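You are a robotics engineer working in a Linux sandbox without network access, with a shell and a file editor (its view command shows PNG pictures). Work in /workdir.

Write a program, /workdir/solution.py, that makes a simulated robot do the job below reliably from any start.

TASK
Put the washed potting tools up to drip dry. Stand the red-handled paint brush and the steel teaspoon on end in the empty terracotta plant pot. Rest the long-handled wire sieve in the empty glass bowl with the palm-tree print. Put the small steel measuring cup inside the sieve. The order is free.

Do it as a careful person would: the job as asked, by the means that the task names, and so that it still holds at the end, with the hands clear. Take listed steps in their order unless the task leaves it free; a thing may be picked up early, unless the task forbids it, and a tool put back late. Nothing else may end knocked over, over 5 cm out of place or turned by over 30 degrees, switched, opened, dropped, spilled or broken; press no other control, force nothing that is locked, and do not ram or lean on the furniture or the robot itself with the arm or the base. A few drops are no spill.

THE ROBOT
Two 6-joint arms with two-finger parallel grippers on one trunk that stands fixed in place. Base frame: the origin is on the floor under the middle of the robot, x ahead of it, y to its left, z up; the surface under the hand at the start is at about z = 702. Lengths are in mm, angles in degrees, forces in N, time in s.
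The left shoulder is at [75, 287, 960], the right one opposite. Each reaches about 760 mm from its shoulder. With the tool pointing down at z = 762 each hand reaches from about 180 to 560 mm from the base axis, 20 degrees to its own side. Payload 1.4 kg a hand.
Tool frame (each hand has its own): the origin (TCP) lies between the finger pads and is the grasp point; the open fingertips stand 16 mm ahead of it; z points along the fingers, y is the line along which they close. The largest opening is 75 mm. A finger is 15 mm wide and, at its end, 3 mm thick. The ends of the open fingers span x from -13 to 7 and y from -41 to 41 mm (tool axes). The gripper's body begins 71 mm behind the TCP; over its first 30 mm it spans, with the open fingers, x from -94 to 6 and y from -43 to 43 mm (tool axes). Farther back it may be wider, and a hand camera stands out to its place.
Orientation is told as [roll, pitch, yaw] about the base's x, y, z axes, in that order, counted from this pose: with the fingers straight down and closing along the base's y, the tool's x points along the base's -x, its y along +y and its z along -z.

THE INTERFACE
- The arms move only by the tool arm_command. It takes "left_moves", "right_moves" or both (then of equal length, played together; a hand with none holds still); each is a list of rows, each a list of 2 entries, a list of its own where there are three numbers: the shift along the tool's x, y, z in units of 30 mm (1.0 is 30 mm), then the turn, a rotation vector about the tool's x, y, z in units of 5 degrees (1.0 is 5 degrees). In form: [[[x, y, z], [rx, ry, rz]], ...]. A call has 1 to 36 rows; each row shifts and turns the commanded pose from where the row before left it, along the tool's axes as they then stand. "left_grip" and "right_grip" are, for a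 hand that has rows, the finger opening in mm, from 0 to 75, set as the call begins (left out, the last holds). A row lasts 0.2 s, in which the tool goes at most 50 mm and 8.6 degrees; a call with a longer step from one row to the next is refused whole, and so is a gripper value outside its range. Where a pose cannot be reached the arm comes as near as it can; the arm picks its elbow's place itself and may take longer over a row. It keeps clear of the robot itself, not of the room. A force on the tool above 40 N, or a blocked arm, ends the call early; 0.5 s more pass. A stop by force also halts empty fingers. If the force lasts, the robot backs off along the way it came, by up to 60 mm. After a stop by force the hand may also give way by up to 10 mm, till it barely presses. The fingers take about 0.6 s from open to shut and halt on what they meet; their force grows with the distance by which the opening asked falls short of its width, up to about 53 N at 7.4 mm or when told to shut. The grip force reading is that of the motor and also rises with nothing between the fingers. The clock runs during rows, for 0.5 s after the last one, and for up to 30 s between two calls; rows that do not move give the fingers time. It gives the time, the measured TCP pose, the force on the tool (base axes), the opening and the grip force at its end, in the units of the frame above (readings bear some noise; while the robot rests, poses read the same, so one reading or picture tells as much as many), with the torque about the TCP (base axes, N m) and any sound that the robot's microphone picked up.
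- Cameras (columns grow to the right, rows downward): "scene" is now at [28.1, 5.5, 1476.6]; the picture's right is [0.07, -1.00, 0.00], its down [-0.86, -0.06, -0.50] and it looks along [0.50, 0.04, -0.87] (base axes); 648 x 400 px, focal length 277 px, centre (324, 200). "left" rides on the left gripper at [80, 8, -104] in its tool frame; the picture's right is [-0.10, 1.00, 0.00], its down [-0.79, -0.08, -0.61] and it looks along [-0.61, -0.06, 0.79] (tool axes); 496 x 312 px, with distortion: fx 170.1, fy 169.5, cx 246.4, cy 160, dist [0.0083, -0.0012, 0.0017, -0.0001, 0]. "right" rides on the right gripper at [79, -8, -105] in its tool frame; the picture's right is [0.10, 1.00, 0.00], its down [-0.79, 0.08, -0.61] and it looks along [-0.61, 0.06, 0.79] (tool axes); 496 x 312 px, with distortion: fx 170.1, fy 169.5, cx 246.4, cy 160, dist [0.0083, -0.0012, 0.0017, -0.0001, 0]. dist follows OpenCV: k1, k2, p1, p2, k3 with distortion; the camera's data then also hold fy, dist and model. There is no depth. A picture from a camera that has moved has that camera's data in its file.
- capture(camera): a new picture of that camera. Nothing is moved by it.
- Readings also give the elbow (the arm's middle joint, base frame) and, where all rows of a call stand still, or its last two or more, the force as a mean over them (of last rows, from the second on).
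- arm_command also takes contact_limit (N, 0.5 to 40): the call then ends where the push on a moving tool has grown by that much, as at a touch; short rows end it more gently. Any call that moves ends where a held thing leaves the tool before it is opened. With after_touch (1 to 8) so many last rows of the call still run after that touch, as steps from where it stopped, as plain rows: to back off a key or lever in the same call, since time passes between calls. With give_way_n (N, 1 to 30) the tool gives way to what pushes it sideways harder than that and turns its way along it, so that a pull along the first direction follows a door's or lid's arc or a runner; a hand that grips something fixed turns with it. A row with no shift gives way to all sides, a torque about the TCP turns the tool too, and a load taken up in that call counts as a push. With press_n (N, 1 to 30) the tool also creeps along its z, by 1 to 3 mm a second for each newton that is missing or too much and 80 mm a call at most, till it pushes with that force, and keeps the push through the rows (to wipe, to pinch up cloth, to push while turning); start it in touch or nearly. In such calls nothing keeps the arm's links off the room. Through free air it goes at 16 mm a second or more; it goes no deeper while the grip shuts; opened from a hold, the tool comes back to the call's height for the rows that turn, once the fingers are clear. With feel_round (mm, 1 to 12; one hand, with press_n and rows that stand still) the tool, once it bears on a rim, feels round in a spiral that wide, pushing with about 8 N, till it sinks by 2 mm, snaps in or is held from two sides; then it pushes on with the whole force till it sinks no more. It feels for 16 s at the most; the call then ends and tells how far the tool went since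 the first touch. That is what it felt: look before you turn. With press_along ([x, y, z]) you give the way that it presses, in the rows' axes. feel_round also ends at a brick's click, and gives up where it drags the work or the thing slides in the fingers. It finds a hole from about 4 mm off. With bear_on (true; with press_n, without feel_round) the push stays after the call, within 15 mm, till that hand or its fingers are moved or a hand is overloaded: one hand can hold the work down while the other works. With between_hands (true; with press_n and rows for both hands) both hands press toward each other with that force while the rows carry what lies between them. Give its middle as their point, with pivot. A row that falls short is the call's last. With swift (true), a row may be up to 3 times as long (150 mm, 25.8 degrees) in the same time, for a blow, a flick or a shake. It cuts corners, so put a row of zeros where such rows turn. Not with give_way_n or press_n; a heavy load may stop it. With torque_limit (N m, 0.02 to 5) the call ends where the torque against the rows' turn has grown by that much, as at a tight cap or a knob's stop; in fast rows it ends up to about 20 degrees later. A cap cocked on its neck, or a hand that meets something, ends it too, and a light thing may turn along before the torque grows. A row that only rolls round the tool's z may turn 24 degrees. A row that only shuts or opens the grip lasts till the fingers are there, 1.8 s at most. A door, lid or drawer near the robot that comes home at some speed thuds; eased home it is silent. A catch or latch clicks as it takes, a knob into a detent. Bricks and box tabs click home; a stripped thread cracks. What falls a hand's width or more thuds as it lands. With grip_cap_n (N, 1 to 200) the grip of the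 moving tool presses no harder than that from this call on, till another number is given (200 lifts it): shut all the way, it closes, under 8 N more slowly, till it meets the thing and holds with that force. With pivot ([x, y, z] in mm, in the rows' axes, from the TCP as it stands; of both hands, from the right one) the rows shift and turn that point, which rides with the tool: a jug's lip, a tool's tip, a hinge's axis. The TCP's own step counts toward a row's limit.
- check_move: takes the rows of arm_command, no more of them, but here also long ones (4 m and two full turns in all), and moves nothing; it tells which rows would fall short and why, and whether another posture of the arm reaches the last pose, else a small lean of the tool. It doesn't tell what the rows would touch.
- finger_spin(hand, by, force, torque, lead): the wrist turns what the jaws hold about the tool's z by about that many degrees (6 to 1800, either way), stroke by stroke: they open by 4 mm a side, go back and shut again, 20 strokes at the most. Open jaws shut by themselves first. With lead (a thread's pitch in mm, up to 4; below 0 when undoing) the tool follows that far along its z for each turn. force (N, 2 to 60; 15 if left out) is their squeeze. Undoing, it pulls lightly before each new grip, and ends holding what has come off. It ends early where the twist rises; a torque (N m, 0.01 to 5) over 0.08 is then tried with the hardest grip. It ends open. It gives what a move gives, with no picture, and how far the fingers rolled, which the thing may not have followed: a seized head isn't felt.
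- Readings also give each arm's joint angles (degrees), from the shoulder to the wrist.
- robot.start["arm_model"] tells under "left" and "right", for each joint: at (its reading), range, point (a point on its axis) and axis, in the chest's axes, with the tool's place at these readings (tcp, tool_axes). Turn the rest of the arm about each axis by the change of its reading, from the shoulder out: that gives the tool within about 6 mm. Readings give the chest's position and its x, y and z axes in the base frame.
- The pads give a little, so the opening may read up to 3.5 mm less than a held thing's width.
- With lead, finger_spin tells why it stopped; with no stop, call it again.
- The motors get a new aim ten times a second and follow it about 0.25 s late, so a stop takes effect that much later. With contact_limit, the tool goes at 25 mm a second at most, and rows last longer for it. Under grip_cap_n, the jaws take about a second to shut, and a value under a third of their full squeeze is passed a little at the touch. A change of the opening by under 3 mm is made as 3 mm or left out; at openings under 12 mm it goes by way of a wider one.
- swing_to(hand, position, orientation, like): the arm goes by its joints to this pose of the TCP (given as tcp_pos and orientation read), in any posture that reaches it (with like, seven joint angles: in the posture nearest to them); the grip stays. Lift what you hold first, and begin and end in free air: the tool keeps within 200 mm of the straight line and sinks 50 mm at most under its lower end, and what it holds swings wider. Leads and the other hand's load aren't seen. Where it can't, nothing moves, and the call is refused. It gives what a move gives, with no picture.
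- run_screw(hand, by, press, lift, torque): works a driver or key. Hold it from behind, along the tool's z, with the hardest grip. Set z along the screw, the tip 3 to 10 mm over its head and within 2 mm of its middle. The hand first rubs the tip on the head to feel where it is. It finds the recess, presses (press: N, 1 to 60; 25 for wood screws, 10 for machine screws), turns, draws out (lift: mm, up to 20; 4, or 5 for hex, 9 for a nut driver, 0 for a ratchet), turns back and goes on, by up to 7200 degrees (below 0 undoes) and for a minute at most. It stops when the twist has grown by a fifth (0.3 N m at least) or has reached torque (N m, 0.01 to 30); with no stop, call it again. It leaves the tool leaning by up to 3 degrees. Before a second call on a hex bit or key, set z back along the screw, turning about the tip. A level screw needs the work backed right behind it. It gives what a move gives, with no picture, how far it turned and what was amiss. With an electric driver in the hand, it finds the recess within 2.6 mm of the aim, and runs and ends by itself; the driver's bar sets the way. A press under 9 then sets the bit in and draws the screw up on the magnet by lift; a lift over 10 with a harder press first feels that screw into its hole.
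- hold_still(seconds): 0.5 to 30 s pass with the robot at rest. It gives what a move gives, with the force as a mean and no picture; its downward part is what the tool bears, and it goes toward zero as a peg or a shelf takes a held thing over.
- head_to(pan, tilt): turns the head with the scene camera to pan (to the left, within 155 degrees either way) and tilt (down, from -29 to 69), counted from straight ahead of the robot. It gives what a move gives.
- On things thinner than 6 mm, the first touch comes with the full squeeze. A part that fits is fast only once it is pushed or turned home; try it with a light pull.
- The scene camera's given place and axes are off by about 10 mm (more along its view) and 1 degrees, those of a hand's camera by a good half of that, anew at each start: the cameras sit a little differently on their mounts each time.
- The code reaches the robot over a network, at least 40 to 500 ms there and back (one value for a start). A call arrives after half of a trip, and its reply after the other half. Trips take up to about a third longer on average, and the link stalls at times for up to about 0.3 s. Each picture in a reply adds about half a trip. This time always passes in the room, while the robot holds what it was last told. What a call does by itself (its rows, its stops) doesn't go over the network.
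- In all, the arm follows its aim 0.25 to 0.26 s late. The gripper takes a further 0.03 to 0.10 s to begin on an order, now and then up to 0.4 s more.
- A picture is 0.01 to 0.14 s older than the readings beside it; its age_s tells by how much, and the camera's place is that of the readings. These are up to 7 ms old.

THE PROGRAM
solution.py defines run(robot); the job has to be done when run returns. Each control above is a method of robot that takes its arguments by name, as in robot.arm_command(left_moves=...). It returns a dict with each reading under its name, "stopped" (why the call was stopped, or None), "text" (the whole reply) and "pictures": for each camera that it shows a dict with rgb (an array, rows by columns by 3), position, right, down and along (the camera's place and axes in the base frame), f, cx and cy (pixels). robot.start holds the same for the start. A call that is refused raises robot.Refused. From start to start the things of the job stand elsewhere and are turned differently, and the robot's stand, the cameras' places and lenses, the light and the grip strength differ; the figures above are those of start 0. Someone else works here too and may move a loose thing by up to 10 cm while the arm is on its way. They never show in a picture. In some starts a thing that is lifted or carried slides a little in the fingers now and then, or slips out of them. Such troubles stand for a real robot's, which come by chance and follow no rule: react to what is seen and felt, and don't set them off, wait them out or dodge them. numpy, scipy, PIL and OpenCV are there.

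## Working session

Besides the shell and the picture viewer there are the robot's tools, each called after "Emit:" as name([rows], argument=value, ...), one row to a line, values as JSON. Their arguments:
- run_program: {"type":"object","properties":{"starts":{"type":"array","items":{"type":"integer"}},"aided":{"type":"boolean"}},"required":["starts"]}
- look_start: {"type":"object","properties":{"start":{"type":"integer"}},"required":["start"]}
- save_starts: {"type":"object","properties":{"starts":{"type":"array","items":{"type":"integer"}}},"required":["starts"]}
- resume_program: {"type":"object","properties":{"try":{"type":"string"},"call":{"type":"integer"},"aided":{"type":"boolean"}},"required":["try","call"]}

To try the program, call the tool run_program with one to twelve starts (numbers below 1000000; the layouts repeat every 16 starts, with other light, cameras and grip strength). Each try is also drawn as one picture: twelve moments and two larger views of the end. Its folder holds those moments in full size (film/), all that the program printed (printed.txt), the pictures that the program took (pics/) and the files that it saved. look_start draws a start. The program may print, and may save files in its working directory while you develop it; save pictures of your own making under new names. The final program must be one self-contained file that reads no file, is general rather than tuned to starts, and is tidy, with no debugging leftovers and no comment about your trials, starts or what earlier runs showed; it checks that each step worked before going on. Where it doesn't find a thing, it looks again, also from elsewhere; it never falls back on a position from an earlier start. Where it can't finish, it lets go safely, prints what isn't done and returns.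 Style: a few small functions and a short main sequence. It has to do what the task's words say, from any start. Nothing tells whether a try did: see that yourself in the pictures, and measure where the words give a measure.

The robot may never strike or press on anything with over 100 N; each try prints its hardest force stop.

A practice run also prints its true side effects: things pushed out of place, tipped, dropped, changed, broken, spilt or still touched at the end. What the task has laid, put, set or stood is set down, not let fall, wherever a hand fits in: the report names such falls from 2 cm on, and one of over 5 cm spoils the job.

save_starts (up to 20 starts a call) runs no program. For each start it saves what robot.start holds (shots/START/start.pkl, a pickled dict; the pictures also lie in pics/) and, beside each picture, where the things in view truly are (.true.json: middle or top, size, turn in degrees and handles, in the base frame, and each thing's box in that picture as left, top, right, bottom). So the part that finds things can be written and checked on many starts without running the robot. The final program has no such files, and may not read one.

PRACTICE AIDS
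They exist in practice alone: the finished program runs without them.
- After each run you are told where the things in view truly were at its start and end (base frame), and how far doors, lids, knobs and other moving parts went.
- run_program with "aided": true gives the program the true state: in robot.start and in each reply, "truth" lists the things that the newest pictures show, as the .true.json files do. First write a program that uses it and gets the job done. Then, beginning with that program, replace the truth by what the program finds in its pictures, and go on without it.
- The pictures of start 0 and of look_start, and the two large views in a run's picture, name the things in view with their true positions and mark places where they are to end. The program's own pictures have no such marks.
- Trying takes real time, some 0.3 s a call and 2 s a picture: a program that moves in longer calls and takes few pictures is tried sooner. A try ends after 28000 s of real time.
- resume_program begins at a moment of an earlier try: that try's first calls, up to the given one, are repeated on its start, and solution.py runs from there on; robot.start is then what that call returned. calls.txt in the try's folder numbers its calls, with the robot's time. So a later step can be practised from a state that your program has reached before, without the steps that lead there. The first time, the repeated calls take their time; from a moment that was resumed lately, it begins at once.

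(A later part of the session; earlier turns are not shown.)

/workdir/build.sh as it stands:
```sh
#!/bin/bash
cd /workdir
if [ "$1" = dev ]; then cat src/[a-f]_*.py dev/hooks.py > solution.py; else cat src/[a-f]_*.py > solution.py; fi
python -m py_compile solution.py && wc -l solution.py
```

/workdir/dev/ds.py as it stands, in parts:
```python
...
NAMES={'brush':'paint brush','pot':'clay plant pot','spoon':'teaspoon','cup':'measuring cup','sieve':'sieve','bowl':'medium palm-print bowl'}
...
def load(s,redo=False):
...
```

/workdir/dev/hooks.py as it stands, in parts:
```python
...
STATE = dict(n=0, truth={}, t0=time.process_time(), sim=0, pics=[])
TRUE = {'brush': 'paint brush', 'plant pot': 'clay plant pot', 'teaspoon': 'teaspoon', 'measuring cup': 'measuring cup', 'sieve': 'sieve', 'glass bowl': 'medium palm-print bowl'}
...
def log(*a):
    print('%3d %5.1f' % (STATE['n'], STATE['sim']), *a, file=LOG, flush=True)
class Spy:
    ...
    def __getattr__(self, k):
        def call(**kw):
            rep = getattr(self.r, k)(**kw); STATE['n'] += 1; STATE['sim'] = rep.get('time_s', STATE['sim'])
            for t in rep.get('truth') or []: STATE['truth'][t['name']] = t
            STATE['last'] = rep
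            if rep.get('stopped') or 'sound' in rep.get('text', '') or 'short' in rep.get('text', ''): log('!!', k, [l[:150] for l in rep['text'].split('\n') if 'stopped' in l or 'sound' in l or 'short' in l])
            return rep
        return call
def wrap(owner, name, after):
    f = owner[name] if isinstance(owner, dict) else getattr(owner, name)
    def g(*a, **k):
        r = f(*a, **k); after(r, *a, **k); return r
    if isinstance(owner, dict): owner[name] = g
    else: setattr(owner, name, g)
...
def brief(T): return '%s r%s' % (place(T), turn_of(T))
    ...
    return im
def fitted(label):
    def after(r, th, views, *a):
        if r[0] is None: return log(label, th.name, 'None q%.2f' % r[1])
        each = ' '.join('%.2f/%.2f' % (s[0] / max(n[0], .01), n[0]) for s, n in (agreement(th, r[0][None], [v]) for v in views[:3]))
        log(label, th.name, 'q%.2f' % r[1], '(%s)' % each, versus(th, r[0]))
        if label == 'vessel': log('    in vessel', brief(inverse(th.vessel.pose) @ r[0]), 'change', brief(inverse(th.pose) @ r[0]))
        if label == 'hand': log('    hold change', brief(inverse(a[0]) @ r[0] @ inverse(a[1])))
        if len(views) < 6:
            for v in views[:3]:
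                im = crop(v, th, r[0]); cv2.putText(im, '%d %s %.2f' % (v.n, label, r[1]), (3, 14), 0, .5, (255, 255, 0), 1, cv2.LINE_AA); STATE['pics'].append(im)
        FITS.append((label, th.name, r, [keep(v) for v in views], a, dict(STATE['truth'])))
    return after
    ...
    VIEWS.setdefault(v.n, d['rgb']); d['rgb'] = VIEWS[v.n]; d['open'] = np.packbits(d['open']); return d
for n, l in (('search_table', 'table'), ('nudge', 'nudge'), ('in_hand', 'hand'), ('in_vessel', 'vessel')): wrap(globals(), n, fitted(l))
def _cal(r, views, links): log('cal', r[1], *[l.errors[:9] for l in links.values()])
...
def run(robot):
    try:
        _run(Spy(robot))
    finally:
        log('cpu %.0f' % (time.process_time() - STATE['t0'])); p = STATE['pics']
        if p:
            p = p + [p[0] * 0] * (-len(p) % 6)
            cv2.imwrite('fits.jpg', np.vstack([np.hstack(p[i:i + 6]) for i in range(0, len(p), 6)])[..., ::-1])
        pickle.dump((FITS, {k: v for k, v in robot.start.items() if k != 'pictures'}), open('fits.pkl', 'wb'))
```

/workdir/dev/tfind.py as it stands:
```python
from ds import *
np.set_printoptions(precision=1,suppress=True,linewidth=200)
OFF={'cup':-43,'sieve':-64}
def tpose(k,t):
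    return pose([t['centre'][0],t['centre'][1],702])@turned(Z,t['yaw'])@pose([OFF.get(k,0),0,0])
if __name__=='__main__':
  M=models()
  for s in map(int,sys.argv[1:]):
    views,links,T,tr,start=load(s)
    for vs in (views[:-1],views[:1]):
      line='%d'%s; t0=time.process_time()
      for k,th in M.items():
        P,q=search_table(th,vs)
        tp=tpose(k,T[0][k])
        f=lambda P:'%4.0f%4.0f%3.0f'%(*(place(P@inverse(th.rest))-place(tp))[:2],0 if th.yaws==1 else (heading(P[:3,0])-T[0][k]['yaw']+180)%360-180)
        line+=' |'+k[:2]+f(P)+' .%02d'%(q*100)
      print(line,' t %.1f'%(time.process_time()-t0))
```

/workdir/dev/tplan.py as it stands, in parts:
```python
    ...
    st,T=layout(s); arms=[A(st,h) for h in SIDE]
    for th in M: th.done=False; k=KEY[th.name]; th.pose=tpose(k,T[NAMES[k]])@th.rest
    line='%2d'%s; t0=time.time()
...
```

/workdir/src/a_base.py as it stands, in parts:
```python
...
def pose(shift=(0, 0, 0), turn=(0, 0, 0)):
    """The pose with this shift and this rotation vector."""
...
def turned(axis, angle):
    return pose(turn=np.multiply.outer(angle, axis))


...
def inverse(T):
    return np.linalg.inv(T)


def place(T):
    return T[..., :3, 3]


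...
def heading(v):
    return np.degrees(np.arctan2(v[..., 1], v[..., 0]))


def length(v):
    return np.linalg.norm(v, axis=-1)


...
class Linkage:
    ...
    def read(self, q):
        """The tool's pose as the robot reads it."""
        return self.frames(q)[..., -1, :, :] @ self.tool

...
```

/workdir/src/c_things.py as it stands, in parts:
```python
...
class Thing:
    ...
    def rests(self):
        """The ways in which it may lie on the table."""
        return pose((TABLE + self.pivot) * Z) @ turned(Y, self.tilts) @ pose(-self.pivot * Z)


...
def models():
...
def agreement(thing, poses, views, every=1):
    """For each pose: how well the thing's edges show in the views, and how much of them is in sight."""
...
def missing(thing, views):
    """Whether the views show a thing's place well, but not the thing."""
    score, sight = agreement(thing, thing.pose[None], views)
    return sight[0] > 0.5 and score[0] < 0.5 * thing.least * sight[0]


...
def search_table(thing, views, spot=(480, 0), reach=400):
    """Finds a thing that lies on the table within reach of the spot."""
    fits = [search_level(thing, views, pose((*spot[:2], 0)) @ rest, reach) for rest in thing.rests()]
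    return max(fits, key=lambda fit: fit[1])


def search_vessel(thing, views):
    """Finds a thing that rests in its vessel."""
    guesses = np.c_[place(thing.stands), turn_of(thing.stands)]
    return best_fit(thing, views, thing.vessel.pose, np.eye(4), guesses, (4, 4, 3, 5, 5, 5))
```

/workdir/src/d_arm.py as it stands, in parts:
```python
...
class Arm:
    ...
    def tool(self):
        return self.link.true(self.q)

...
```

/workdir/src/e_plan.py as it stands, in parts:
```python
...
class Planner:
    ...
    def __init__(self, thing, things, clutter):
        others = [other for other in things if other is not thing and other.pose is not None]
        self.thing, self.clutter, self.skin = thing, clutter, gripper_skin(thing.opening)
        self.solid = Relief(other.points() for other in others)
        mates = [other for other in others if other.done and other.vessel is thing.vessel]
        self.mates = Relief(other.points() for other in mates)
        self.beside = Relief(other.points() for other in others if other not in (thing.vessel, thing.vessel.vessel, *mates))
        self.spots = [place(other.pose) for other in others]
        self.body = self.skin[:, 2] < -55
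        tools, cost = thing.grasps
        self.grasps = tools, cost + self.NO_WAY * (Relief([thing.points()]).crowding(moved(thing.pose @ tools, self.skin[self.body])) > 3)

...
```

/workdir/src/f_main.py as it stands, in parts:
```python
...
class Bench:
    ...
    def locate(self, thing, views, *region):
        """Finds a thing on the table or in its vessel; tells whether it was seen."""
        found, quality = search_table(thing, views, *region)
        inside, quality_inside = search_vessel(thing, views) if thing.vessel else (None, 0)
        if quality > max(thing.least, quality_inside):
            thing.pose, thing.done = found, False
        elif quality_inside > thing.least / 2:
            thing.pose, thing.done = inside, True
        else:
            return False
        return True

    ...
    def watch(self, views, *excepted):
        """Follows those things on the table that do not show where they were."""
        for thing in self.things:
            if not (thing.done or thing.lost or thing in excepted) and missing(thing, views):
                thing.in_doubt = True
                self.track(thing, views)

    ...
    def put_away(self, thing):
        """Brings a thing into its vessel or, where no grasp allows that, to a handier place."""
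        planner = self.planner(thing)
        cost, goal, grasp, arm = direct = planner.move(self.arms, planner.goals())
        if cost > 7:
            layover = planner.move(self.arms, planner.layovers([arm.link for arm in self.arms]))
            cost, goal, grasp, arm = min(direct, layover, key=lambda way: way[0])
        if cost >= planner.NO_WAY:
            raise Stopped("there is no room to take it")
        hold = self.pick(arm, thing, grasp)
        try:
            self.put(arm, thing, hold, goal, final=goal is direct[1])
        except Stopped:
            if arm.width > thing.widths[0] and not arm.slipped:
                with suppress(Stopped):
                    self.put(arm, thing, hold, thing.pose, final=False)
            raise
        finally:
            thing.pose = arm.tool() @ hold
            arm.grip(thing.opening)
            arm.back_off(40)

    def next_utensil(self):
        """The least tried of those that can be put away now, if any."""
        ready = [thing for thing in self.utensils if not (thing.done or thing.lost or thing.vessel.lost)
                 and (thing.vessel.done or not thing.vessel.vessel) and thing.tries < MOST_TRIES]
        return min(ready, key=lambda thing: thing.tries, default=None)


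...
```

```bash
cd /workdir; python - <<'EOF'
s=open('src/f_main.py').read()
s=s.replace("and missing(thing, views):\n                thing.in_doubt","and missing(thing, views[:1]):\n                thing.in_doubt")
s=s.replace('''            if arm.width > thing.widths[0] and not arm.slipped:
''','''            if not arm.slipped:
''')
s=s.replace('''            thing.pose = arm.tool() @ hold
''','''            below = pose((place(arm.tool() @ hold) - place(thing.pose)) * [1, 1, 0]) @ thing.pose
            thing.pose = below if arm.slipped else arm.tool() @ hold
''')
s=s.replace("key=lambda thing: thing.tries, default","key=lambda thing: thing.tries // 3, default").replace('"""The least tried of those that can be put away now, if any."""','"""The next one to put away, if any; one that keeps failing waits for the others."""')
open('src/f_main.py','w').write(s)
s=open('src/e_plan.py').read()
s=s.replace("if other.done and other.vessel is thing.vessel]","if (other.done or other.lost) and other.vessel is thing.vessel]")
open('src/e_plan.py','w').write(s)

s=open('dev/hooks.py').read()
s=s.replace('''            for t in rep.get('truth') or []: STATE['truth'][t['name']] = t
''','''            for t in rep.get('truth') or []:
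                old = STATE['truth'].get(t['name']); STATE['truth'][t['name']] = t; th = STATE.get('thing')
                if old and length(np.subtract(old['centre'], t['centre'])) > 6 and not (th and TRUE[th.name] == t['name']):
                    log('!! moved', t['name'], old['centre'], '->', t['centre'], 'tcps', np.round(rep.get('left_tcp_pos', 0)), np.round(rep.get('right_tcp_pos', 0)))
''')
s=s.replace('''def fitted(label):
    def after(r, th, views, *a):
''','''DEPTH = [0]
def nest(name, after):
    f = globals()[name]
    def g(*a, **k):
        DEPTH[0] += 1; r = f(*a, **k); DEPTH[0] -= 1
        if not DEPTH[0]: after(r, *a, **k)
        return r
    globals()[name] = g
def fitted(label):
    def after(r, th, views, *a):
        if label == 'level' and STATE.get('near') is not None and length(place(r[0]) - place(STATE['near'])) < 5: return
        if label == 'nudge': STATE['near'] = r[0]
''')
s=s.replace("for v in views[:3]))","for v in views[:4]))")
s=s.replace('''        if label == 'vessel': log('    in vessel', brief(inverse(th.vessel.pose) @ r[0]), 'change', brief(inverse(th.pose) @ r[0]))
''','')
s=s.replace("if len(views) < 6:\n            for v in views[:3]:","if len(views) < 6 and label in ('hand', 'nudge', 'vessel'):\n            for v in (views[:2] if len(views) < 3 else views[1:3]):")
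s=s.replace('''('in_vessel', 'vessel')): wrap(globals(), n, fitted(l))''','''('search_vessel', 'vessel'), ('search_level', 'level')): nest(n, fitted(l))
def _missing(r, th, views):
    s, n = agreement(th, th.pose[None], views)
    if r: log('!! missing', th.name, '%.2f/%.2f' % (s[0] / n[0], n[0]))
wrap(globals(), 'missing', _missing)''')
s=s.replace("""        log('cpu %.0f'""","""        for k, n in TRUE.items():
            t = STATE['truth'].get(n)
            if t: log('end', k, t['centre'], 'tilt', t['tilt'], t['foot_top_z'])
        log('cpu %.0f'""")
s=s.replace("""if rep.get('stopped') or 'sound' in rep.get('text', '') or 'short' in rep.get('text', ''): log('!!', k, [l[:150] for l in rep['text'].split('\\n') if 'stopped' in l or 'sound' in l or 'short' in l])""",
"""if rep.get('stopped') or 'sound' in rep.get('text', ''): log('!!', k, str(rep.get('stopped'))[:90], [l[:100] for l in rep['text'].split('\\n') if 'sound' in l])""")
open('dev/hooks.py','w').write(s)
s=open('dev/tplan.py').read()
s=s.replace("tpose(k,T[NAMES[k]])@th.rest","tpose(k,T[NAMES[k]])@pose((0,0,-702))@th.rests()[0]")
open('dev/tplan.py','w').write(s)
open('dev/tfind.py','w').write('''from ds import *
np.set_printoptions(precision=1,suppress=True,linewidth=200)
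OFF={'cup':-43,'sieve':-64}
KEY={'brush':'brush','plant pot':'pot','teaspoon':'spoon','measuring cup':'cup','sieve':'sieve','glass bowl':'bowl'}
def tpose(k,t):
    return pose([t['centre'][0],t['centre'][1],702])@turned(Z,t['yaw'])@pose([OFF.get(k,0),0,0])
if __name__=='__main__':
  M=models()
  for s in map(int,sys.argv[1:]):
    views,links,T,tr,start=load(s); vs=views[:-1]
    line='%d'%s; t0=time.process_time()
    for th in M:
        k=KEY[th.name]; P,q=search_table(th,vs); th.pose=P
        tp=tpose(k,T[0][k])
        line+=' |'+k[:2]+'%4.0f%4.0f%3.0f'%(*(place(P@pose(th.pivot*Z))-place(tp))[:2],(heading(P[:3,0])-T[0][k]['yaw']+180)%360-180 if th.vessel else 0)+' .%02d'%(q*100)
        if th.vessel: line+='/%02d'%(100*search_vessel(th,vs)[1])
        if th.pivot: line+=' t%.0f'%np.degrees(np.arccos(P[2,2]))
    print(line,' t %.1f'%(time.process_time()-t0))
''')
EOF
./build.sh dev; cd dev; (python tfind.py 16 17 18 19 20 21 > /tmp/a.txt &  python tplan.py $(seq 0 15); wait; cat /tmp/a.txt)
```

```text
1064 solution.py
 0 |(9) via sp r 8.0 x   7 t  0 c  0 h -60 p  0[357. -75.] |sp r 2.8 x  12 t-30 c  0 h -70 p 42 |si l 0.6 x 138 t  0 c  0 h 145 p  3 |cu r 3.5 x 103 t 40 c  0 h  26 p 58 |br r 2.0 x -33 t 10 c -0 h  80 p 62 9.5s
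 1 |sp r 5.9 x -26 t 20 c -0 h  35 p 58 |si l 0.5 x 139 t-10 c  0 h 145 p 13 |cu r 1.7 x 112 t-20 c  0 h-156 p  6 |br r 2.3 x -32 t  0 c  0 h  35 p 72 2.0s
 2 |sp l 4.2 x -26 t 20 c -0 h -50 p 58 |si l 0.8 x 131 t 10 c  0 h-145 p  7 |cu r 1.8 x 112 t-20 c  0 h-115 p  7 |br r 2.2 x -33 t 10 c -0 h 130 p 65 3.1s
 3 |sp r 5.5 x  13 t-30 c -8 h -27 p 43 |si l 5.1 x 131 t 10 c  8 h-155 p 15 |cu r 3.4 x 113 t-30 c  0 h-156 p 18 |br r 4.6 x -30 t-10 c  8 h   3 p 90 2.1s
 4 |sp l 5.4 x -27 t 20 c -8 h -53 p 58 |si l 3.2 x 131 t 20 c  8 h-155 p 19 |cu r 2.6 x 112 t-20 c  0 h-150 p  7 |br r 2.9 x -33 t 10 c -0 h 112 p 65 3.2s
 5 |sp r 3.7 x -26 t 20 c -0 h   8 p 58 |(inf) via si l 6.2 x 131 t 20 c  0 h 100 p 15[434. 244.] |si l 1.2 x 139 t-20 c  0 h 155 p 23 |cu r 3.4 x 113 t-40 c  0 h-156 p 26 |br r 2.2 x -32 t  0 c  0 h   8 p 78 3.3s
 6 |sp r 7.8 x  13 t-30 c -8 h  34 p 43 |si l 3.2 x 131 t 20 c  8 h-155 p 19 |cu r 2.7 x 112 t-20 c  0 h-150 p  7 |br r10.9 x -40 t 10 c -8 h  94 p 75 8.5s
 7 |sp r 5.4 x -27 t 20 c -8 h  20 p 58 |si l 0.8 x 139 t-20 c  0 h 150 p 23 |cu r 2.2 x 113 t-30 c  0 h-156 p 16 |br r 2.2 x -32 t  0 c  0 h  20 p 72 2.4s
 8 |(32) via sp l12.2 x  14 t-10 c  0 h 100 p 10[508.  76.] |sp r 4.8 x -26 t 20 c -0 h  -8 p 58 |(inf) via si l 6.2 x 131 t 20 c  0 h-120 p 15[439. 281.] |si r 1.0 x 139 t-20 c  0 h-155 p 23 |(inf) via cu r 8.6 x 111 t  0 c  0 h-160 pnan[430.  51.] |cu l 3.4 x 113 t-40 c  0 h 156 p 26 |br r 2.5 x -37 t 30 c -0 h 172 p 78 7.4s
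 9 |sp l 5.4 x -24 t 10 c -0 h -50 p 68 |si l 3.2 x 131 t 20 c  8 h-155 p 19 |cu l 4.7 x 103 t 40 c  0 h -31 p 58 |br r 3.5 x -30 t-10 c -8 h -50 p 88 2.9s
10 |sp r 6.2 x  12 t-30 c  0 h  93 p 42 |(inf) via si l 6.4 x 130 t 30 c  0 h 100 p 25[480. 223.] |si l 0.7 x 139 t-10 c  0 h 150 p 13 |cu r 2.7 x 113 t-30 c  0 h-151 p 16 |br r 1.2 x -33 t 10 c -0 h -57 p 62 3.0s
11 |sp l 6.2 x -27 t 20 c  8 h -40 p 64 |si l 0.5 x 138 t  0 c  0 h 145 p  3 |cu r 1.6 x 112 t-20 c  0 h-146 p  6 |br r 1.7 x -35 t 20 c -0 h 110 p 86 4.2s
12 |sp l 4.5 x -26 t 20 c -0 h -43 p 58 |si l 1.0 x 131 t 10 c  0 h-155 p  7 |cu l 1.7 x 112 t-20 c  0 h 146 p  6 |(inf) via br r 8.0 x -28 t-30 c  0 h 120 p 30[ 302. -203.] |br r 2.3 x -33 t 10 c -0 h -43 p 68 6.2s
13 |(32) via sp l10.2 x   6 t 10 c  0 h -80 p 10[469.   1.] |sp r 3.8 x  12 t-30 c  0 h  -5 p 42 |(inf) via si l 6.4 x 130 t 30 c  0 h 100 p 25[480. 223.] |si l 0.7 x 139 t-10 c  0 h 150 p 13 |cu r 2.7 x 113 t-30 c  0 h-151 p 16 |br r 1.9 x -73 t 10 c -0 h -95 p 80 8.6s
14 |(31) via sp l10.0 x   7 t  0 c  0 h  40 p  0[413. 105.] |sp l 4.6 x  10 t-20 c  0 h -46 p 52 |si l 0.7 x 132 t  0 c  0 h  95 p  3 |cu l 2.7 x 103 t 30 c  0 h -29 p 52 |br r 1.3 x -33 t 10 c -0 h 119 p 65 10.8s
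15 |sp l 4.7 x  10 t-20 c  0 h -55 p 52 |si l 0.5 x 138 t  0 c  0 h 145 p  3 |cu r 1.6 x 112 t-20 c  0 h-146 p  6 |br r 1.4 x -33 t 10 c -0 h 110 p 65 4.0s
16 |po  -3  -8  0 .25 |bo  -2  -7  0 .36 |sp  -2  -9 -0 .34/06 |si  -1  -5 -0 .26/01 t6 |cu  -2  -6 -1 .46/02 |br  -3  -6 -1 .55/04  t 11.8
17 |po  -5   5  0 .28 |bo  -7   7  0 .39 |sp  -7   3  0 .34/06 |si -11   5  1 .27/01 t6 |cu  -8   2  1 .44/02 |br  -4   1  1 .43/05  t 11.9
18 |po   2   0  0 .26 |bo   3   1  0 .34 |sp   2  -2 -0 .34/08 |si   4   1 -0 .20/02 t5 |cu   2  -0  0 .44/03 |br   2  -2  0 .43/04  t 11.7
19 |po  -3  -2  0 .21 |bo  -2  -3  0 .35 |sp  -1  -0  0 .36/04 |si   2  -2 -1 .17/01 t5 |cu  -1  -1 -0 .42/02 |br  -2   1 -0 .47/04  t 11.7
20 |po   4  -0  0 .21 |bo   3   1  0 .33 |sp   3  -2 -0 .34/06 |si   5   0  0 .19/02 t5 |cu   4  -0  0 .39/02 |br   3   1  0 .49/02  t 14.1
21 |po -15   2  0 .24 |bo -15   2  0 .36 |sp -13  -1  0 .29/07 |si -12  -0  0 .15/01 t5 |cu -13  -0 -0 .41/02 |br -13   4  0 .50/03  t 13.2/workdir/dev/tplan.py:13: RuntimeWarning: invalid value encountered in arccos
  return '%s %s%4.1f x%4.0f t%3.0f c%3.0f h%4.0f p%3.0f'%(KEY[th.name][:2],arm.hand[0],cost,g[0,3],np.degrees(np.arcsin(z[0])),np.degrees(np.arcsin(z[1])),heading(goal[:3,0]*(1 if abs(goal[2,0])<.7 else np.sign(goal[2,0]))),np.degrees(np.arccos(-tz[2])))
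```

```bash
cd /workdir; sed -i 's|quality_inside > thing.least / 2|quality_inside > 0.7 * thing.least|' src/f_main.py; ./build.sh dev; cat > dev/summ.sh <<'EOF'
#!/bin/bash
# one compact block per run
for d in /workdir/runs/$1*; do echo "== $(basename $d) $(tail -1 $d/log.txt)"; grep -E '!!' $d/log.txt | cut -c1-170 | head -${2:-8}
python - $d <<'PY'
import sys,re
L=open(sys.argv[1]+'/log.txt').read().split('\n'); o=[]
for l in L:
    m=re.search(r'^ *(\d+) .* vessel (\w+).*? q([-\d.]+) ',l)
    if m and int(m[1])>33: o.append('%s:%s%s'%(m[1],m[2][:2],m[3][1:]))
print('  vessel',' '.join(o))
print('  end',' '.join(re.sub(r'.* end (\w\w).*tilt (\S+) .*',r'\1 \2',l) for l in L if ' end ' in l and 'pot' not in l and 'bowl' not in l), '| lowered max', max([max(abs(float(x)) for x in re.search(r'lowered \[(.*?)\]',l)[1].split()) for l in L if 'lowered' in l]+[0]), '| F max', max([max(abs(float(x)) for x in re.search(r' F \[(.*?)\]',l)[1].split()) for l in L if ' F [' in l]+[0]))
PY
done
EOF
chmod +x dev/summ.sh
```

```text
1064 solution.py
```

Emit:
run_program(starts=[8,0,12,13,14,9], aided=true)

```text
start 8: the program ran to its end; ended at 1052 s after 467 calls; force stops 1, the hardest at 40 N; side effects: none; picture: runs/007_start8/film.png
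truly, at the start (base frame, mm): paint brush middle [457.0, -206.0, 710.0], turned 79.0 degrees; clay plant pot middle [603.0, -231.0, 759.0], turned -128.0 degrees; teaspoon middle [520.0, 43.0, 709.0], turned 82.0 degrees; sieve middle [505.0, 259.0, 748.0], turned -13.0 degrees; medium palm-print bowl middle [670.0, 0.0, 742.0], turned -90.0 degrees; measuring cup middle [430.0, 8.0, 728.0], turned -90.0 degrees; flour scoop middle [420.0, -500.0, 723.0], turned -90.0 degrees; wooden spoon middle [520.0, -500.0, 710.0], turned -90.0 degrees; small nursery pot middle [430.0, -730.0, 744.0], turned -90.0 degrees
truly, at the end (base frame, mm): paint brush middle [630.0, -211.0, 808.0], turned -143.0 degrees; clay plant pot middle [603.0, -231.0, 759.0], turned -128.0 degrees; sieve middle [613.0, -25.0, 774.0], turned -157.0 degrees; medium palm-print bowl middle [670.0, 0.0, 742.0], turned -90.0 degrees; measuring cup middle [630.0, 26.0, 773.0], turned 155.0 degrees; flour scoop middle [420.0, -500.0, 723.0], turned -90.0 degrees; small nursery pot middle [430.0, -730.0, 744.0], turned -90.0 degrees; wooden spoon middle [520.0, -500.0, 710.0], turned -90.0 degrees
truly, parts that move: left table drawer slides from 0 (shut) to 300 (open) mm: 0 at the start, 0 to 0 on the way, 0 at the end; right table drawer slides from 0 (shut) to 300 (open) mm: 0 at the start, 0 to 0 on the way, 0 at the end; kitchen scale tare button slides from 0 (shut) to 2 (open) mm: -0 at the start, -0 to -0 on the way, -0 at the end
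A step failed: the fingers did not take it properly
A step failed: stopped in row 12 (left hand): the held thing left the tool; the commanded pose is now the measured one
A step failed: the fingers did not take it properly
A step failed: the fingers did not take it properly
A step failed: stopped in row 6 (right hand): the held thing left the tool; the commanded pose is now the measured one
A step failed: things are not where they were
A step failed: stopped in row 6 (left hand): the force on the tool passed its limit at 40 N (the readings are from after the stop); the commanded pose is now the measured one

start 0: the program ran to its end; ended at 589 s after 254 calls; force stops 0; side effects: none; picture: runs/007_start0/film.png
truly, at the start (base frame, mm): paint brush middle [303.0, -252.0, 710.0], turned -88.0 degrees; clay plant pot middle [480.0, -293.0, 759.0], turned -70.0 degrees; teaspoon middle [378.0, -4.0, 709.0], turned 84.0 degrees; sieve middle [388.0, 296.0, 748.0], turned 99.0 degrees; medium palm-print bowl middle [520.0, -50.0, 742.0], turned -90.0 degrees; measuring cup middle [272.0, -10.0, 728.0], turned 68.0 degrees; left table drawer middle [405.0, 107.0, 597.0], slid to 0.0 (shut 0.0, open 300.0)
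truly, at the end (base frame, mm): paint brush middle [502.0, -276.0, 811.0], turned -142.0 degrees; clay plant pot middle [480.0, -293.0, 759.0], turned -70.0 degrees; teaspoon middle [504.0, -277.0, 776.0], turned 28.0 degrees; sieve middle [464.0, -17.0, 778.0], turned 141.0 degrees; medium palm-print bowl middle [518.0, -54.0, 742.0], turned -92.0 degrees; measuring cup middle [568.0, -30.0, 774.0], turned 28.0 degrees; flour scoop middle [270.0, -550.0, 723.0], turned -90.0 degrees; wooden spoon middle [370.0, -550.0, 710.0], turned -90.0 degrees; small nursery pot middle [280.0, -780.0, 744.0], turned -90.0 degrees; right table drawer middle [405.0, -488.0, 597.0], slid to 0.0 (shut 0.0, open 300.0)
truly, parts that move: left table drawer slides from 0 (shut) to 300 (open) mm: 0 at the start, 0 to 0 on the way, 0 at the end; kitchen scale tare button slides from 0 (shut) to 2 (open) mm: -0 at the start, -0 to -0 on the way, -0 at the end; right table drawer slides from 0 (shut) to 300 (open) mm: 0 at the start, 0 to 0 on the way, 0 at the end

start 12: the program ran to its end; ended at 475 s after 209 calls; force stops 0; side effects: none; picture: runs/007_start12/film.png
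truly, at the start (base frame, mm): paint brush middle [302.0, -203.0, 710.0], turned -119.0 degrees; clay plant pot middle [498.0, -198.0, 759.0], turned 92.0 degrees; teaspoon middle [376.0, -6.0, 709.0], turned 67.0 degrees; sieve middle [450.0, 230.0, 748.0], turned 0.0 degrees; medium palm-print bowl middle [520.0, 0.0, 742.0], turned -90.0 degrees; measuring cup middle [265.0, 20.0, 728.0], turned 101.0 degrees; left table drawer middle [405.0, 157.0, 597.0], slid to 0.0 (shut 0.0, open 300.0)
truly, at the end (base frame, mm): paint brush middle [505.0, -157.0, 809.0], turned -98.0 degrees; clay plant pot middle [498.0, -198.0, 759.0], turned 92.0 degrees; teaspoon middle [512.0, -224.0, 774.0], turned 164.0 degrees; sieve middle [523.0, 61.0, 774.0], turned 88.0 degrees; medium palm-print bowl middle [521.0, 0.0, 742.0], turned -91.0 degrees; measuring cup middle [476.0, 25.0, 774.0], turned 149.0 degrees; flour scoop middle [270.0, -500.0, 723.0], turned -90.0 degrees; wooden spoon middle [370.0, -500.0, 710.0], turned -90.0 degrees; small nursery pot middle [280.0, -730.0, 744.0], turned -90.0 degrees; kitchen scale tare button middle [499.0, -530.0, 721.0], slid to -0.0 (shut 0.0, open 2.0); plain glass tumbler middle [565.0, 475.0, 745.0], turned -20.0 degrees; right table drawer middle [405.0, -438.0, 597.0], slid to 0.0 (shut 0.0, open 300.0)
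truly, parts that move: left table drawer slides from 0 (shut) to 300 (open) mm: 0 at the start, 0 to 0 on the way, 0 at the end; kitchen scale tare button slides from 0 (shut) to 2 (open) mm: -0 at the start, -0 to -0 on the way, -0 at the end; right table drawer slides from 0 (shut) to 300 (open) mm: 0 at the start, 0 to 0 on the way, 0 at the end
A step failed: things are not where they were

start 13: the program ran to its end; ended at 672 s after 304 calls; force stops 0; side effects: none; picture: runs/007_start13/film.png
truly, at the start (base frame, mm): paint brush middle [406.0, -220.0, 710.0], turned 65.0 degrees; clay plant pot middle [582.0, -267.0, 759.0], turned 10.0 degrees; teaspoon middle [480.0, 38.0, 709.0], turned -102.0 degrees; sieve middle [550.0, 230.0, 748.0], turned 0.0 degrees; medium palm-print bowl middle [620.0, 0.0, 742.0], turned -90.0 degrees; measuring cup middle [380.0, 8.0, 728.0], turned -90.0 degrees; flour scoop middle [370.0, -500.0, 723.0], turned -90.0 degrees; wooden spoon middle [470.0, -500.0, 710.0], turned -90.0 degrees; small nursery pot middle [380.0, -730.0, 744.0], turned -90.0 degrees; kitchen scale tare button middle [599.0, -530.0, 721.0], slid to -0.0 (shut 0.0, open 2.0)
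truly, at the end (base frame, mm): paint brush middle [588.0, -309.0, 811.0], turned 100.0 degrees; clay plant pot middle [582.0, -267.0, 759.0], turned 10.0 degrees; teaspoon middle [584.0, -245.0, 770.0], turned 30.0 degrees; sieve middle [566.0, 32.0, 776.0], turned 151.0 degrees; medium palm-print bowl middle [620.0, 0.0, 742.0], turned -90.0 degrees; measuring cup middle [583.0, -27.0, 773.0], turned -143.0 degrees; flour scoop middle [370.0, -500.0, 723.0], turned -90.0 degrees; wooden spoon middle [470.0, -500.0, 710.0], turned -90.0 degrees; small nursery pot middle [380.0, -730.0, 744.0], turned -90.0 degrees
truly, parts that move: kitchen scale tare button slides from 0 (shut) to 2 (open) mm: -0 at the start, -0 to -0 on the way, -0 at the end; left table drawer slides from 0 (shut) to 300 (open) mm: 0 at the start, 0 to 0 on the way, 0 at the end; right table drawer slides from 0 (shut) to 300 (open) mm: 0 at the start, 0 to 0 on the way, 0 at the end
A step failed: things are not where they were
Not done: the teaspoon is not seen in the plant pot.

start 14: the program ran to its end; ended at 550 s after 196 calls; force stops 0; side effects: none; picture: runs/007_start14/film.png
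truly, at the start (base frame, mm): paint brush middle [351.0, -162.0, 710.0], turned 102.0 degrees; clay plant pot middle [487.0, -125.0, 759.0], turned -91.0 degrees; teaspoon middle [420.0, 70.0, 709.0], turned -90.0 degrees; sieve middle [392.0, 349.0, 748.0], turned 79.0 degrees; medium palm-print bowl middle [570.0, 50.0, 742.0], turned -90.0 degrees; measuring cup middle [323.0, 59.0, 728.0], turned -68.0 degrees; left table drawer middle [455.0, 207.0, 597.0], slid to 0.0 (shut 0.0, open 300.0)
truly, at the end (base frame, mm): paint brush middle [465.0, -88.0, 811.0], turned -60.0 degrees; clay plant pot middle [487.0, -125.0, 759.0], turned -91.0 degrees; teaspoon middle [509.0, -146.0, 776.0], turned -51.0 degrees; sieve middle [560.0, 112.0, 777.0], turned 97.0 degrees; medium palm-print bowl middle [570.0, 50.0, 742.0], turned -89.0 degrees; measuring cup middle [529.0, 17.0, 779.0], turned -142.0 degrees; flour scoop middle [320.0, -450.0, 723.0], turned -90.0 degrees; small nursery pot middle [330.0, -680.0, 744.0], turned -90.0 degrees; wooden spoon middle [420.0, -450.0, 710.0], turned -90.0 degrees; kitchen scale tare button middle [549.0, -480.0, 721.0], slid to -0.0 (shut 0.0, open 2.0)
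truly, parts that move: left table drawer slides from 0 (shut) to 300 (open) mm: 0 at the start, 0 to 0 on the way, 0 at the end; kitchen scale tare button slides from 0 (shut) to 2 (open) mm: -0 at the start, -0 to -0 on the way, -0 at the end; right table drawer slides from 0 (shut) to 300 (open) mm: 0 at the start, 0 to 0 on the way, 0 at the end

start 9: the program ran to its end; ended at 501 s after 196 calls; force stops 0; side effects: none; picture: runs/007_start9/film.png
truly, at the start (base frame, mm): paint brush middle [369.0, -221.0, 710.0], turned -101.0 degrees; clay plant pot middle [526.0, -188.0, 759.0], turned -20.0 degrees; teaspoon middle [409.0, 19.0, 709.0], turned 82.0 degrees; sieve middle [500.0, 230.0, 748.0], turned 0.0 degrees; medium palm-print bowl middle [570.0, 0.0, 742.0], turned -90.0 degrees; measuring cup middle [330.0, 8.0, 728.0], turned -90.0 degrees; left table drawer middle [455.0, 157.0, 597.0], slid to 0.0 (shut 0.0, open 300.0)
truly, at the end (base frame, mm): paint brush middle [559.0, -206.0, 807.0], turned 151.0 degrees; clay plant pot middle [526.0, -188.0, 759.0], turned -20.0 degrees; teaspoon middle [553.0, -210.0, 776.0], turned 128.0 degrees; sieve middle [514.0, -28.0, 775.0], turned -153.0 degrees; medium palm-print bowl middle [569.0, 1.0, 742.0], turned -89.0 degrees; measuring cup middle [613.0, -27.0, 779.0], turned -30.0 degrees; flour scoop middle [320.0, -500.0, 723.0], turned -90.0 degrees; wooden spoon middle [420.0, -500.0, 710.0], turned -90.0 degrees; small nursery pot middle [330.0, -730.0, 744.0], turned -90.0 degrees; kitchen scale tare button middle [549.0, -530.0, 721.0], slid to -0.0 (shut 0.0, open 2.0)
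truly, parts that move: left table drawer slides from 0 (shut) to 300 (open) mm: 0 at the start, 0 to 0 on the way, 0 at the end; kitchen scale tare button slides from 0 (shut) to 2 (open) mm: -0 at the start, -0 to -0 on the way, -0 at the end; right table drawer slides from 0 (shut) to 300 (open) mm: 0 at the start, 0 to 0 on the way, 0 at the end
Not done: the teaspoon is not seen in the plant pot.
```

```bash
cd /workdir; dev/summ.sh 007 12
```

```text
== 007_start0 254 589.2 cpu 50
 91 226.9 !! missing teaspoon 0.02/1.00
182 420.1 !! moved flamingo tumbler [892.0, 153.0, 745.0] -> [929.0, -160.0, 745.0] tcps [208. 476. 997.] [581. -16. 848.]
246 571.6 !! missing brush 0.01/1.00
  vessel 66:te.07 99:te.10 128:te.09 160:si.31 221:si.35 221:me.26 254:te.11 254:br.35
  end br 65 te 67 me 14 si 8 | lowered max 3.5 | F max 10.0
== 007_start12 209 474.4 cpu 46
 60 161.6 !! missing teaspoon 0.02/1.00
 97 236.9 !! moved flamingo tumbler [929.0, -110.0, 745.0] -> [892.0, 203.0, 745.0] tcps 0 0
201 455.8 !! missing brush 0.00/1.00
  vessel 68:te.13 82:si.02 115:si.20 176:si.19 176:me.20 209:te.16 209:br.31
  end br 62 te 82 me 14 si 1 | lowered max 3.3 | F max 14.0
== 007_start13 304 671.4 cpu 58
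 91 219.4 !! missing teaspoon -0.02/1.00
264 574.1 !! moved teaspoon [590.0, -246.0, 773.0] -> [584.0, -245.0, 770.0] tcps [207. 476. 996.] [ 575. -307.  862.]
  vessel 66:te.07 99:te.09 128:te.06 161:si.03 175:si.03 207:si.22 242:si.32 242:me.25 275:te.10 304:te.06 304:br.30
  end br 64 te 62 me 10 si 3 | lowered max 4.3 | F max 13.0
== 007_start14 196 548.8 cpu 45
 58 184.8 !! missing teaspoon 0.05/1.00
153 431.3 !! missing measuring cup 0.08/1.00
188 525.2 !! missing brush -0.02/1.00
  vessel 66:te.10 95:te.07 127:si.27 161:si.26 161:me.19 196:te.13 196:br.21
  end br 65 te 68 me 18 si 4 | lowered max 2.8 | F max 10.0
== 007_start8 467 1051.3 cpu 78
 46 144.8 !! missing teaspoon -0.01/1.00
112 291.6 !! missing teaspoon 0.00/1.00
133 334.3 !! arm_command stopped in row 12 (left hand): the held thing left the tool; the commanded pose is now the []
137 343.8 !! missing sieve 0.01/1.00
203 479.6 !! missing sieve 0.01/1.00
235 550.5 !! missing measuring cup 0.08/1.00
337 746.3 !! arm_command stopped in row 6 (right hand): the held thing left the tool; the commanded pose is now the []
376 833.2 !! moved measuring cup [391.0, 63.0, 728.0] -> [405.0, 68.0, 728.0] tcps [314. 140. 713.] [ 617. -248.  853.]
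378 839.6 !! missing brush -0.01/1.00
394 873.7 !! missing measuring cup 0.02/1.00
395 876.0 !! arm_command stopped in row 6 (left hand): the force on the tool passed its limit at 40 N (the readings []
430 951.3 !! missing measuring cup 0.07/1.00
  vessel 54:te.04 87:te.08 120:te.14 145:si.02 178:si.03 211:si.22 243:me.04 264:me.04 296:me.06 327:me.04 351:br.04 386:te.14 386:br.29 405:me.04 467:si.21 467:me.16
  end br 61 te 69 me 12 si 2 | lowered max 372.7 | F max 13.0
== 007_start9 196 500.9 cpu 40
 59 170.6 !! missing teaspoon 0.00/1.00
114 300.1 !! moved flamingo tumbler [942.0, 203.0, 745.0] -> [979.0, -110.0, 745.0] tcps [653. -60. 929.] [ 209. -477. 1000.]
114 300.1 !! moved flamingo tumbler [979.0, -110.0, 745.0] -> [942.0, 203.0, 745.0] tcps [653. -60. 929.] [ 209. -477. 1000.]
115 300.1 !! moved flamingo tumbler [942.0, 203.0, 745.0] -> [979.0, -110.0, 745.0] tcps 0 0
115 300.1 !! moved flamingo tumbler [979.0, -110.0, 745.0] -> [942.0, 203.0, 745.0] tcps 0 0
116 300.1 !! moved flamingo tumbler [942.0, 203.0, 745.0] -> [979.0, -110.0, 745.0] tcps 0 0
116 300.1 !! moved flamingo tumbler [979.0, -110.0, 745.0] -> [942.0, 203.0, 745.0] tcps 0 0
117 303.4 !! moved flamingo tumbler [942.0, 203.0, 745.0] -> [979.0, -110.0, 745.0] tcps [647. -57. 898.] [ 209. -477. 1000.]
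117 303.4 !! moved flamingo tumbler [979.0, -110.0, 745.0] -> [942.0, 203.0, 745.0] tcps [647. -57. 898.] [ 209. -477. 1000.]
118 305.6 !! moved flamingo tumbler [942.0, 203.0, 745.0] -> [979.0, -110.0, 745.0] tcps [654. -60. 884.] [ 209. -477. 1000.]
118 305.6 !! moved flamingo tumbler [979.0, -110.0, 745.0] -> [942.0, 203.0, 745.0] tcps [654. -60. 884.] [ 209. -477. 1000.]
119 307.5 !! moved flamingo tumbler [942.0, 203.0, 745.0] -> [979.0, -110.0, 745.0] tcps [651. -58. 844.] [ 208. -477. 1000.]
  vessel 67:te.11 101:si.30 134:si.25 134:me.21 167:te.06 196:te.07 196:br.30
  end br 59 te 73 me 18 si 2 | lowered max 3.0 | F max 10.0
```

```bash
cd /workdir; sed -i "s/if old and length/if old and 'tumbler' not in t['name'] and length/" dev/hooks.py; cut -c1-175 runs/007_start8/log.txt | sed -E 's/ +/ /g; s/\(.*\) mid/mid/' | awk '$1>=32 && $1<=180' | grep -vE 'hold change|vessel|grip [1-9]|table (plant|glass|meas|brush)' | sed -n '4,200p'
```

```text
 32 86.6 gauge [2.2 0.1 0. ]
 33 86.6 plan teaspoon left cost 32.0 grasp x10 tilt -20 cant 0 cam -1 q [17. 71. 59. 48. 67. 99.] -> [ 44. 82. 41. -14. 75. -23.] [ 578.4 -244.7 779.7]
 33 86.6 plan teaspoon left cost 13.4 grasp x-28 tilt 0 cant 0 cam -1 q [ 27. 77. 41. 63. 87. 109.] -> [ 27. 72. 50. 58. 87. -52.] [510.3 74.8 702. ]
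 35 126.0 . lag 2.0 z 783 F [-9. 4. 1.] 
 37 126.0 nudge teaspoon q0.33 mid [521.9 41.7 709. ] yaw 81 tilt 0 TRUE d[-0.3 -1.4 0. ] yaw 82.0 tilt 0 foot [702.0, 716.0]
 41 132.5 lowered [ 0.7 -1.1 0.4] [0.1 0.4 0. ]
 42 134.2 grip 0 -> 0.0 39.5 F [ 1.9 -0.6 1.2] w0.0 in tool [-115.4 -32.1 8.3]
 46 144.8 !! missing teaspoon -0.01/1.00
 46 144.8 nudge teaspoon q0.06 mid [543.6 43.2 709. ] yaw 77 tilt 0 TRUE d[-23.6 -76.9 0. ] yaw 77.0 tilt 0 foot [702.0, 716.0]
 46 144.8 level teaspoon q0.25 mid [567.2 118.5 709. ] yaw 75 tilt 0 TRUE d[ 0. -1.6 0. ] yaw 77.0 tilt 0 foot [702.0, 716.0]
 54 165.8 table teaspoon q0.32 mid [567.8 121.9 709. ] yaw 76 tilt 0 TRUE d[0.6 1.8 0. ] yaw 77.0 tilt 0 foot [702.0, 716.0]
 54 165.8 plan teaspoon left cost 34.9 grasp x-24 tilt 10 cant -8 cam +1 q [ 29. 79. 39. 58. 99. -74.] -> [ 44. 81. 56. -44. 104. 16.] [ 615. -206.1 785.3]
 54 165.8 plan teaspoon left cost 14.1 grasp x15 tilt -10 cant -8 cam +1 q [ 19. 68. 57. 46. 78. -82.] -> [ 36. 79. 36. 53. 86. -42.] [518.1 -25.2 702. ]
 58 181.7 nudge teaspoon q0.39 mid [569. 119.5 709. ] yaw 77 tilt 0 TRUE d[ 1.7 -0.6 0. ] yaw 77.0 tilt 0 foot [702.0, 716.0]
 61 187.2 . lag 0.8 z 722 F [-11. 5. 2.] 
 62 188.3 . lag 1.0 z 721 F [-10. 4. 3.] 
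 62 188.3 lowered [-0.3 0.4 0.8] [ 0. -0. -0.1]
 63 190.1 grip 0 -> 4.6 57.4 F [-5.4 1. 1.6] w4.6 in tool [-9.8 -1.9 13.9]
 64 192.0 . lag 1.4 z 758 F [-0. 0. -3.] w4.6 in tool [-10.7 -1.5 14. ]
 66 192.0 hand teaspoon q0.44 mid [564.9 122.2 745.7] yaw 77 tilt 2 TRUE d[ 2.7 1. -2.3] yaw 79.0 tilt 1 foot [740.0, 755.0]
 67 196.3 . lag 0.5 z 764 F [-9. 8. 1.] w4.6 in tool [-9.3 0.4 14.8]
 69 196.3 hand teaspoon q0.41 mid [516.8 -21.7 752.4] yaw 100 tilt 1 TRUE d[-0.4 1.2 0.4] yaw 101.0 tilt 5 foot [740.0, 765.0]
 70 198.4 . lag 0.7 z 743 F [-2. 2. -1.] w4.6 in tool [-9.6 -0.3 14.8]
 71 199.8 . lag 0.7 z 747 F [-8. 6. 1.] w4.6 in tool [-9. 1. 14.8]
 72 201.1 . lag 1.0 z 747 F [ 0. -1. 1.] w4.6 in tool [-9.3 0. 14.8]
 73 202.6 . lag 0.9 z 724 F [-1. 2. 2.] w4.6 in tool [-8.7 0.6 15.1]
 74 203.8 . lag 1.3 z 723 F [-1. 0. 3.] w4.6 in tool [-8.9 0.7 14.3]
 74 203.8 lowered [ 0. -0. 1.9] [-0. -0. 0.3]
 76 207.5 . lag 1.1 z 744 F [ 9. -8. -2.] 
 87 238.2 table teaspoon q0.31 mid [517.7 -25.7 709. ] yaw 102 tilt 0 TRUE d[ 0.4 -1.8 0. ] yaw 101.0 tilt 13 foot [699.0, 720.0]
 87 238.2 plan teaspoon right cost 6.5 grasp x-26 tilt 20 cant -0 cam +1 q [18. 75. 51. 54. 72. 95.] -> [ 4. 45. 100. -20. 73. -12.] [ 626.8 -219.1 782.9]
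 91 248.7 nudge teaspoon q0.24 mid [516.1 -21.6 709. ] yaw 102 tilt 0 TRUE d[-1.1 2.2 0. ] yaw 101.0 tilt 13 foot [699.0, 720.0]
 95 256.0 lowered [ 0.7 1.8 -0.5] [-0.5 0.3 -0.5]
 96 257.7 grip 0 -> 6.2 57.0 F [-3.1 -0.8 2.1] w6.2 in tool [20.6 0.4 19.3]
 97 260.5 . lag 1.0 z 815 F [-2. -0. -2.] w6.2 in tool [20.9 -0.3 19.5]
 99 260.5 hand teaspoon q0.40 mid [513.7 -24.8 803.9] yaw 101 tilt 0 TRUE d[ 0.5 0.1 -0.1] yaw 101.0 tilt 12 foot [793.0, 814.0]
101 273.2 . lag 0.9 z 950 F [6. 1. 0.] w6.2 in tool [20.7 2.5 20. ]
103 273.2 hand teaspoon q0.20 mid [ 618.4 -219.8 921. ] yaw -147 tilt 79 TRUE d[ 0.2 -0.9 -1. ] yaw -161.0 tilt 77 foot [851.0, 992.0]
103 273.2 nudge plant pot q0.21 mid [ 604.7 -229.2 763.9] yaw 11 tilt 0 TRUE d[-0.5 1.7 4.9] yaw -128.0 tilt 0 foot [702.0, 817.0]
104 276.7 . lag 1.2 z 859 F [-0. 1. 2.] w6.2 in tool [19.8 1.4 19.5]
105 278.2 . lag 0.8 z 839 F [-2. -0. 3.] w6.2 in tool [19.9 1.9 20.2]
106 279.5 . lag 0.8 z 824 F [-0. 0. 3.] w6.2 in tool [20.4 1.7 20.3]
107 280.7 . lag 0.9 z 815 F [-2. 0. 2.] w6.2 in tool [20.3 1.7 20.1]
108 281.8 . lag 0.8 z 814 F [2. 0. 1.] w6.2 in tool [21.3 -0.1 19.8]
108 281.8 lowered [1.3 1. 1.9] [ 0.2 -0.2 -0.1]
112 291.6 !! missing teaspoon 0.00/1.00
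112 291.6 nudge teaspoon q0.02 mid [ 624.1 -211.9 784.3] yaw -154 tilt 76 TRUE d[-7.1 5. 10.3] yaw -161.0 tilt 69 foot [706.0, 843.0]
112 291.6 level teaspoon q0.10 mid [ 636.8 -180.1 784.3] yaw -10 tilt 76 TRUE d[ 5.6 36.8 10.3] yaw -161.0 tilt 69 foot [706.0, 843.0]
120 311.4 table teaspoon q0.07 mid [ 716.5 -203.9 709. ] yaw -168 tilt 0 TRUE d[ 85.2 13. -65. ] yaw -161.0 tilt 69 foot [706.0, 
120 311.4 plan sieve left cost inf grasp x130 tilt 49 cant -8 cam -1 q [ 1. 44. 105. -12. 72. -9.] -> [21. 82. 23. 27. 99. 25.] [667.9 -7.9 728.4]
120 311.4 plan sieve left cost 6.2 grasp x131 tilt 20 cant 0 cam -1 q [ 5. 62. 59. 45. 86. -7.] -> [ 22. 31. 115. 36. 72. -97.] [444.4 283. 702.3]
122 320.2 . lag 0.5 z 833 F [-8. 0. -1.] 
124 320.2 nudge sieve q0.23 mid [506.5 260.5 737.4] yaw -13 tilt 6 TRUE d[ -0.8 1.4 -10.6] yaw -13.0 tilt 0 foot [702.0, 795.0]
128 326.9 lowered [-1.3 -0.1 -0.5] [0.1 0.3 0.1]
129 328.7 grip 0 -> 25.5 56.6 F [2.9 0.7 2. ] w25.5 in tool [70.4 -0.8 0.6]
130 330.6 . lag 1.4 z 801 F [-6. 1. -2.] w25.5 in tool [70.7 -1.7 0.7]
132 330.6 hand sieve q0.29 mid [502.5 261. 773.6] yaw -13 tilt 6 TRUE d[ 0.2 1.9 -10.4] yaw -13.0 tilt 1 foot [734.0, 835.0]
133 334.3 !! arm_command stopped in row 12 (left hand): the held thing left the tool; the commanded pose is now the []
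137 343.8 !! missing sieve 0.01/1.00
137 343.8 nudge sieve q0.03 mid [481.3 288.2 733.2] yaw -14 tilt 10 TRUE d[-24. 30.1 -7.8] yaw -30.0 tilt 15 foot [648.0, 833.0]
137 343.8 level sieve q0.11 mid [596.6 466.6 738.9] yaw 40 tilt 4 TRUE d[ 91.4 208.5 -2.1] yaw -30.0 tilt 15 foot [648.0, 833.0]
145 362.1 table sieve q0.10 mid [505.5 264.6 725. ] yaw -31 tilt 19 TRUE d[ 0.2 6.5 -16. ] yaw -30.0 tilt 15 foot [648.0, 833.0]
145 362.1 plan sieve left cost inf grasp x130 tilt 49 cant -8 cam -1 q [ 2. 57. 80. 20. 64. -24.] -> [21. 82. 23. 27. 99. 25.] [667.9 -7.9 728.4]
145 362.1 plan sieve left cost 7.1 grasp x130 tilt 30 cant 0 cam -1 q [ 7. 70. 48. 52. 81. -22.] -> [ 19. 34. 112. 40. 62. -101.] [443.7 272. 702.3]
147 372.5 . lag 2.3 z 805 F [-13. 2. 1.] 
149 372.5 nudge sieve q0.20 mid [505. 259.8 725.2] yaw -31 tilt 19 TRUE d[ -0.2 1.6 -15.8] yaw -30.0 tilt 15 foot [648.0, 833.0]
153 379.4 lowered [ 1. -0.1 1.1] [-0. -0.4 0. ]
154 381.2 grip 0 -> 25.5 56.8 F [-0.1 -1.2 0.2] w25.5 in tool [ 72.5 -2.9 -16.7]
155 382.9 . lag 1.7 z 775 F [-4. -0. -3.] w25.5 in tool [ 72.9 -2.3 -15.1]
157 382.9 hand sieve q0.25 mid [501. 261.2 762.8] yaw -31 tilt 20 TRUE d[ -0.2 2. -13.2] yaw -30.0 tilt 16 foot [681.0, 872.0]
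158 391.7 . lag 1.2 z 807 F [ 4. -2. -3.] w25.5 in tool [ 70.3 -1.3 -15.7]
160 391.7 hand sieve q0.34 mid [405.7 215.8 776.5] yaw -119 tilt 5 TRUE d[ 0.5 -0.3 -14.5] yaw -119.0 tilt 1 foot [742.0, 841.0]
161 393.8 . lag 0.2 z 798 F [ 3. -0. -2.] w25.5 in tool [ 70. -0.8 -16. ]
162 395.0 . lag 0.3 z 796 F [-0. 0. 2.] w25.5 in tool [ 70. -0.7 -16.5]
163 396.3 . lag 0.4 z 781 F [-2. 1. 1.] w25.5 in tool [ 69.7 -0.1 -16.7]
164 397.4 . lag 0.4 z 774 F [ 0. 0. -0.] w25.5 in tool [ 69.2 -0.6 -15.9]
165 398.6 . lag 0.5 z 768 F [ 1. -0. 1.] w25.5 in tool [ 70.2 -0.9 -16.6]
165 398.6 lowered [-0.6 -0. -0.3] [-0. -0.1 0.1]
178 430.4 table sieve q0.36 mid [412.8 219.3 735.9] yaw -119 tilt 8 TRUE d[ 3.6 4.1 -12.1] yaw -120.0 tilt 3 foot [698.0, 799.0]
178 430.4 plan sieve right cost 1.0 grasp x139 tilt -20 cant 0 cam +1 q [57. 59. 67. 28. 92. -6.] -> [28. 59. 58. 41. 93. 3.] [675. 1.6 728.1]
```

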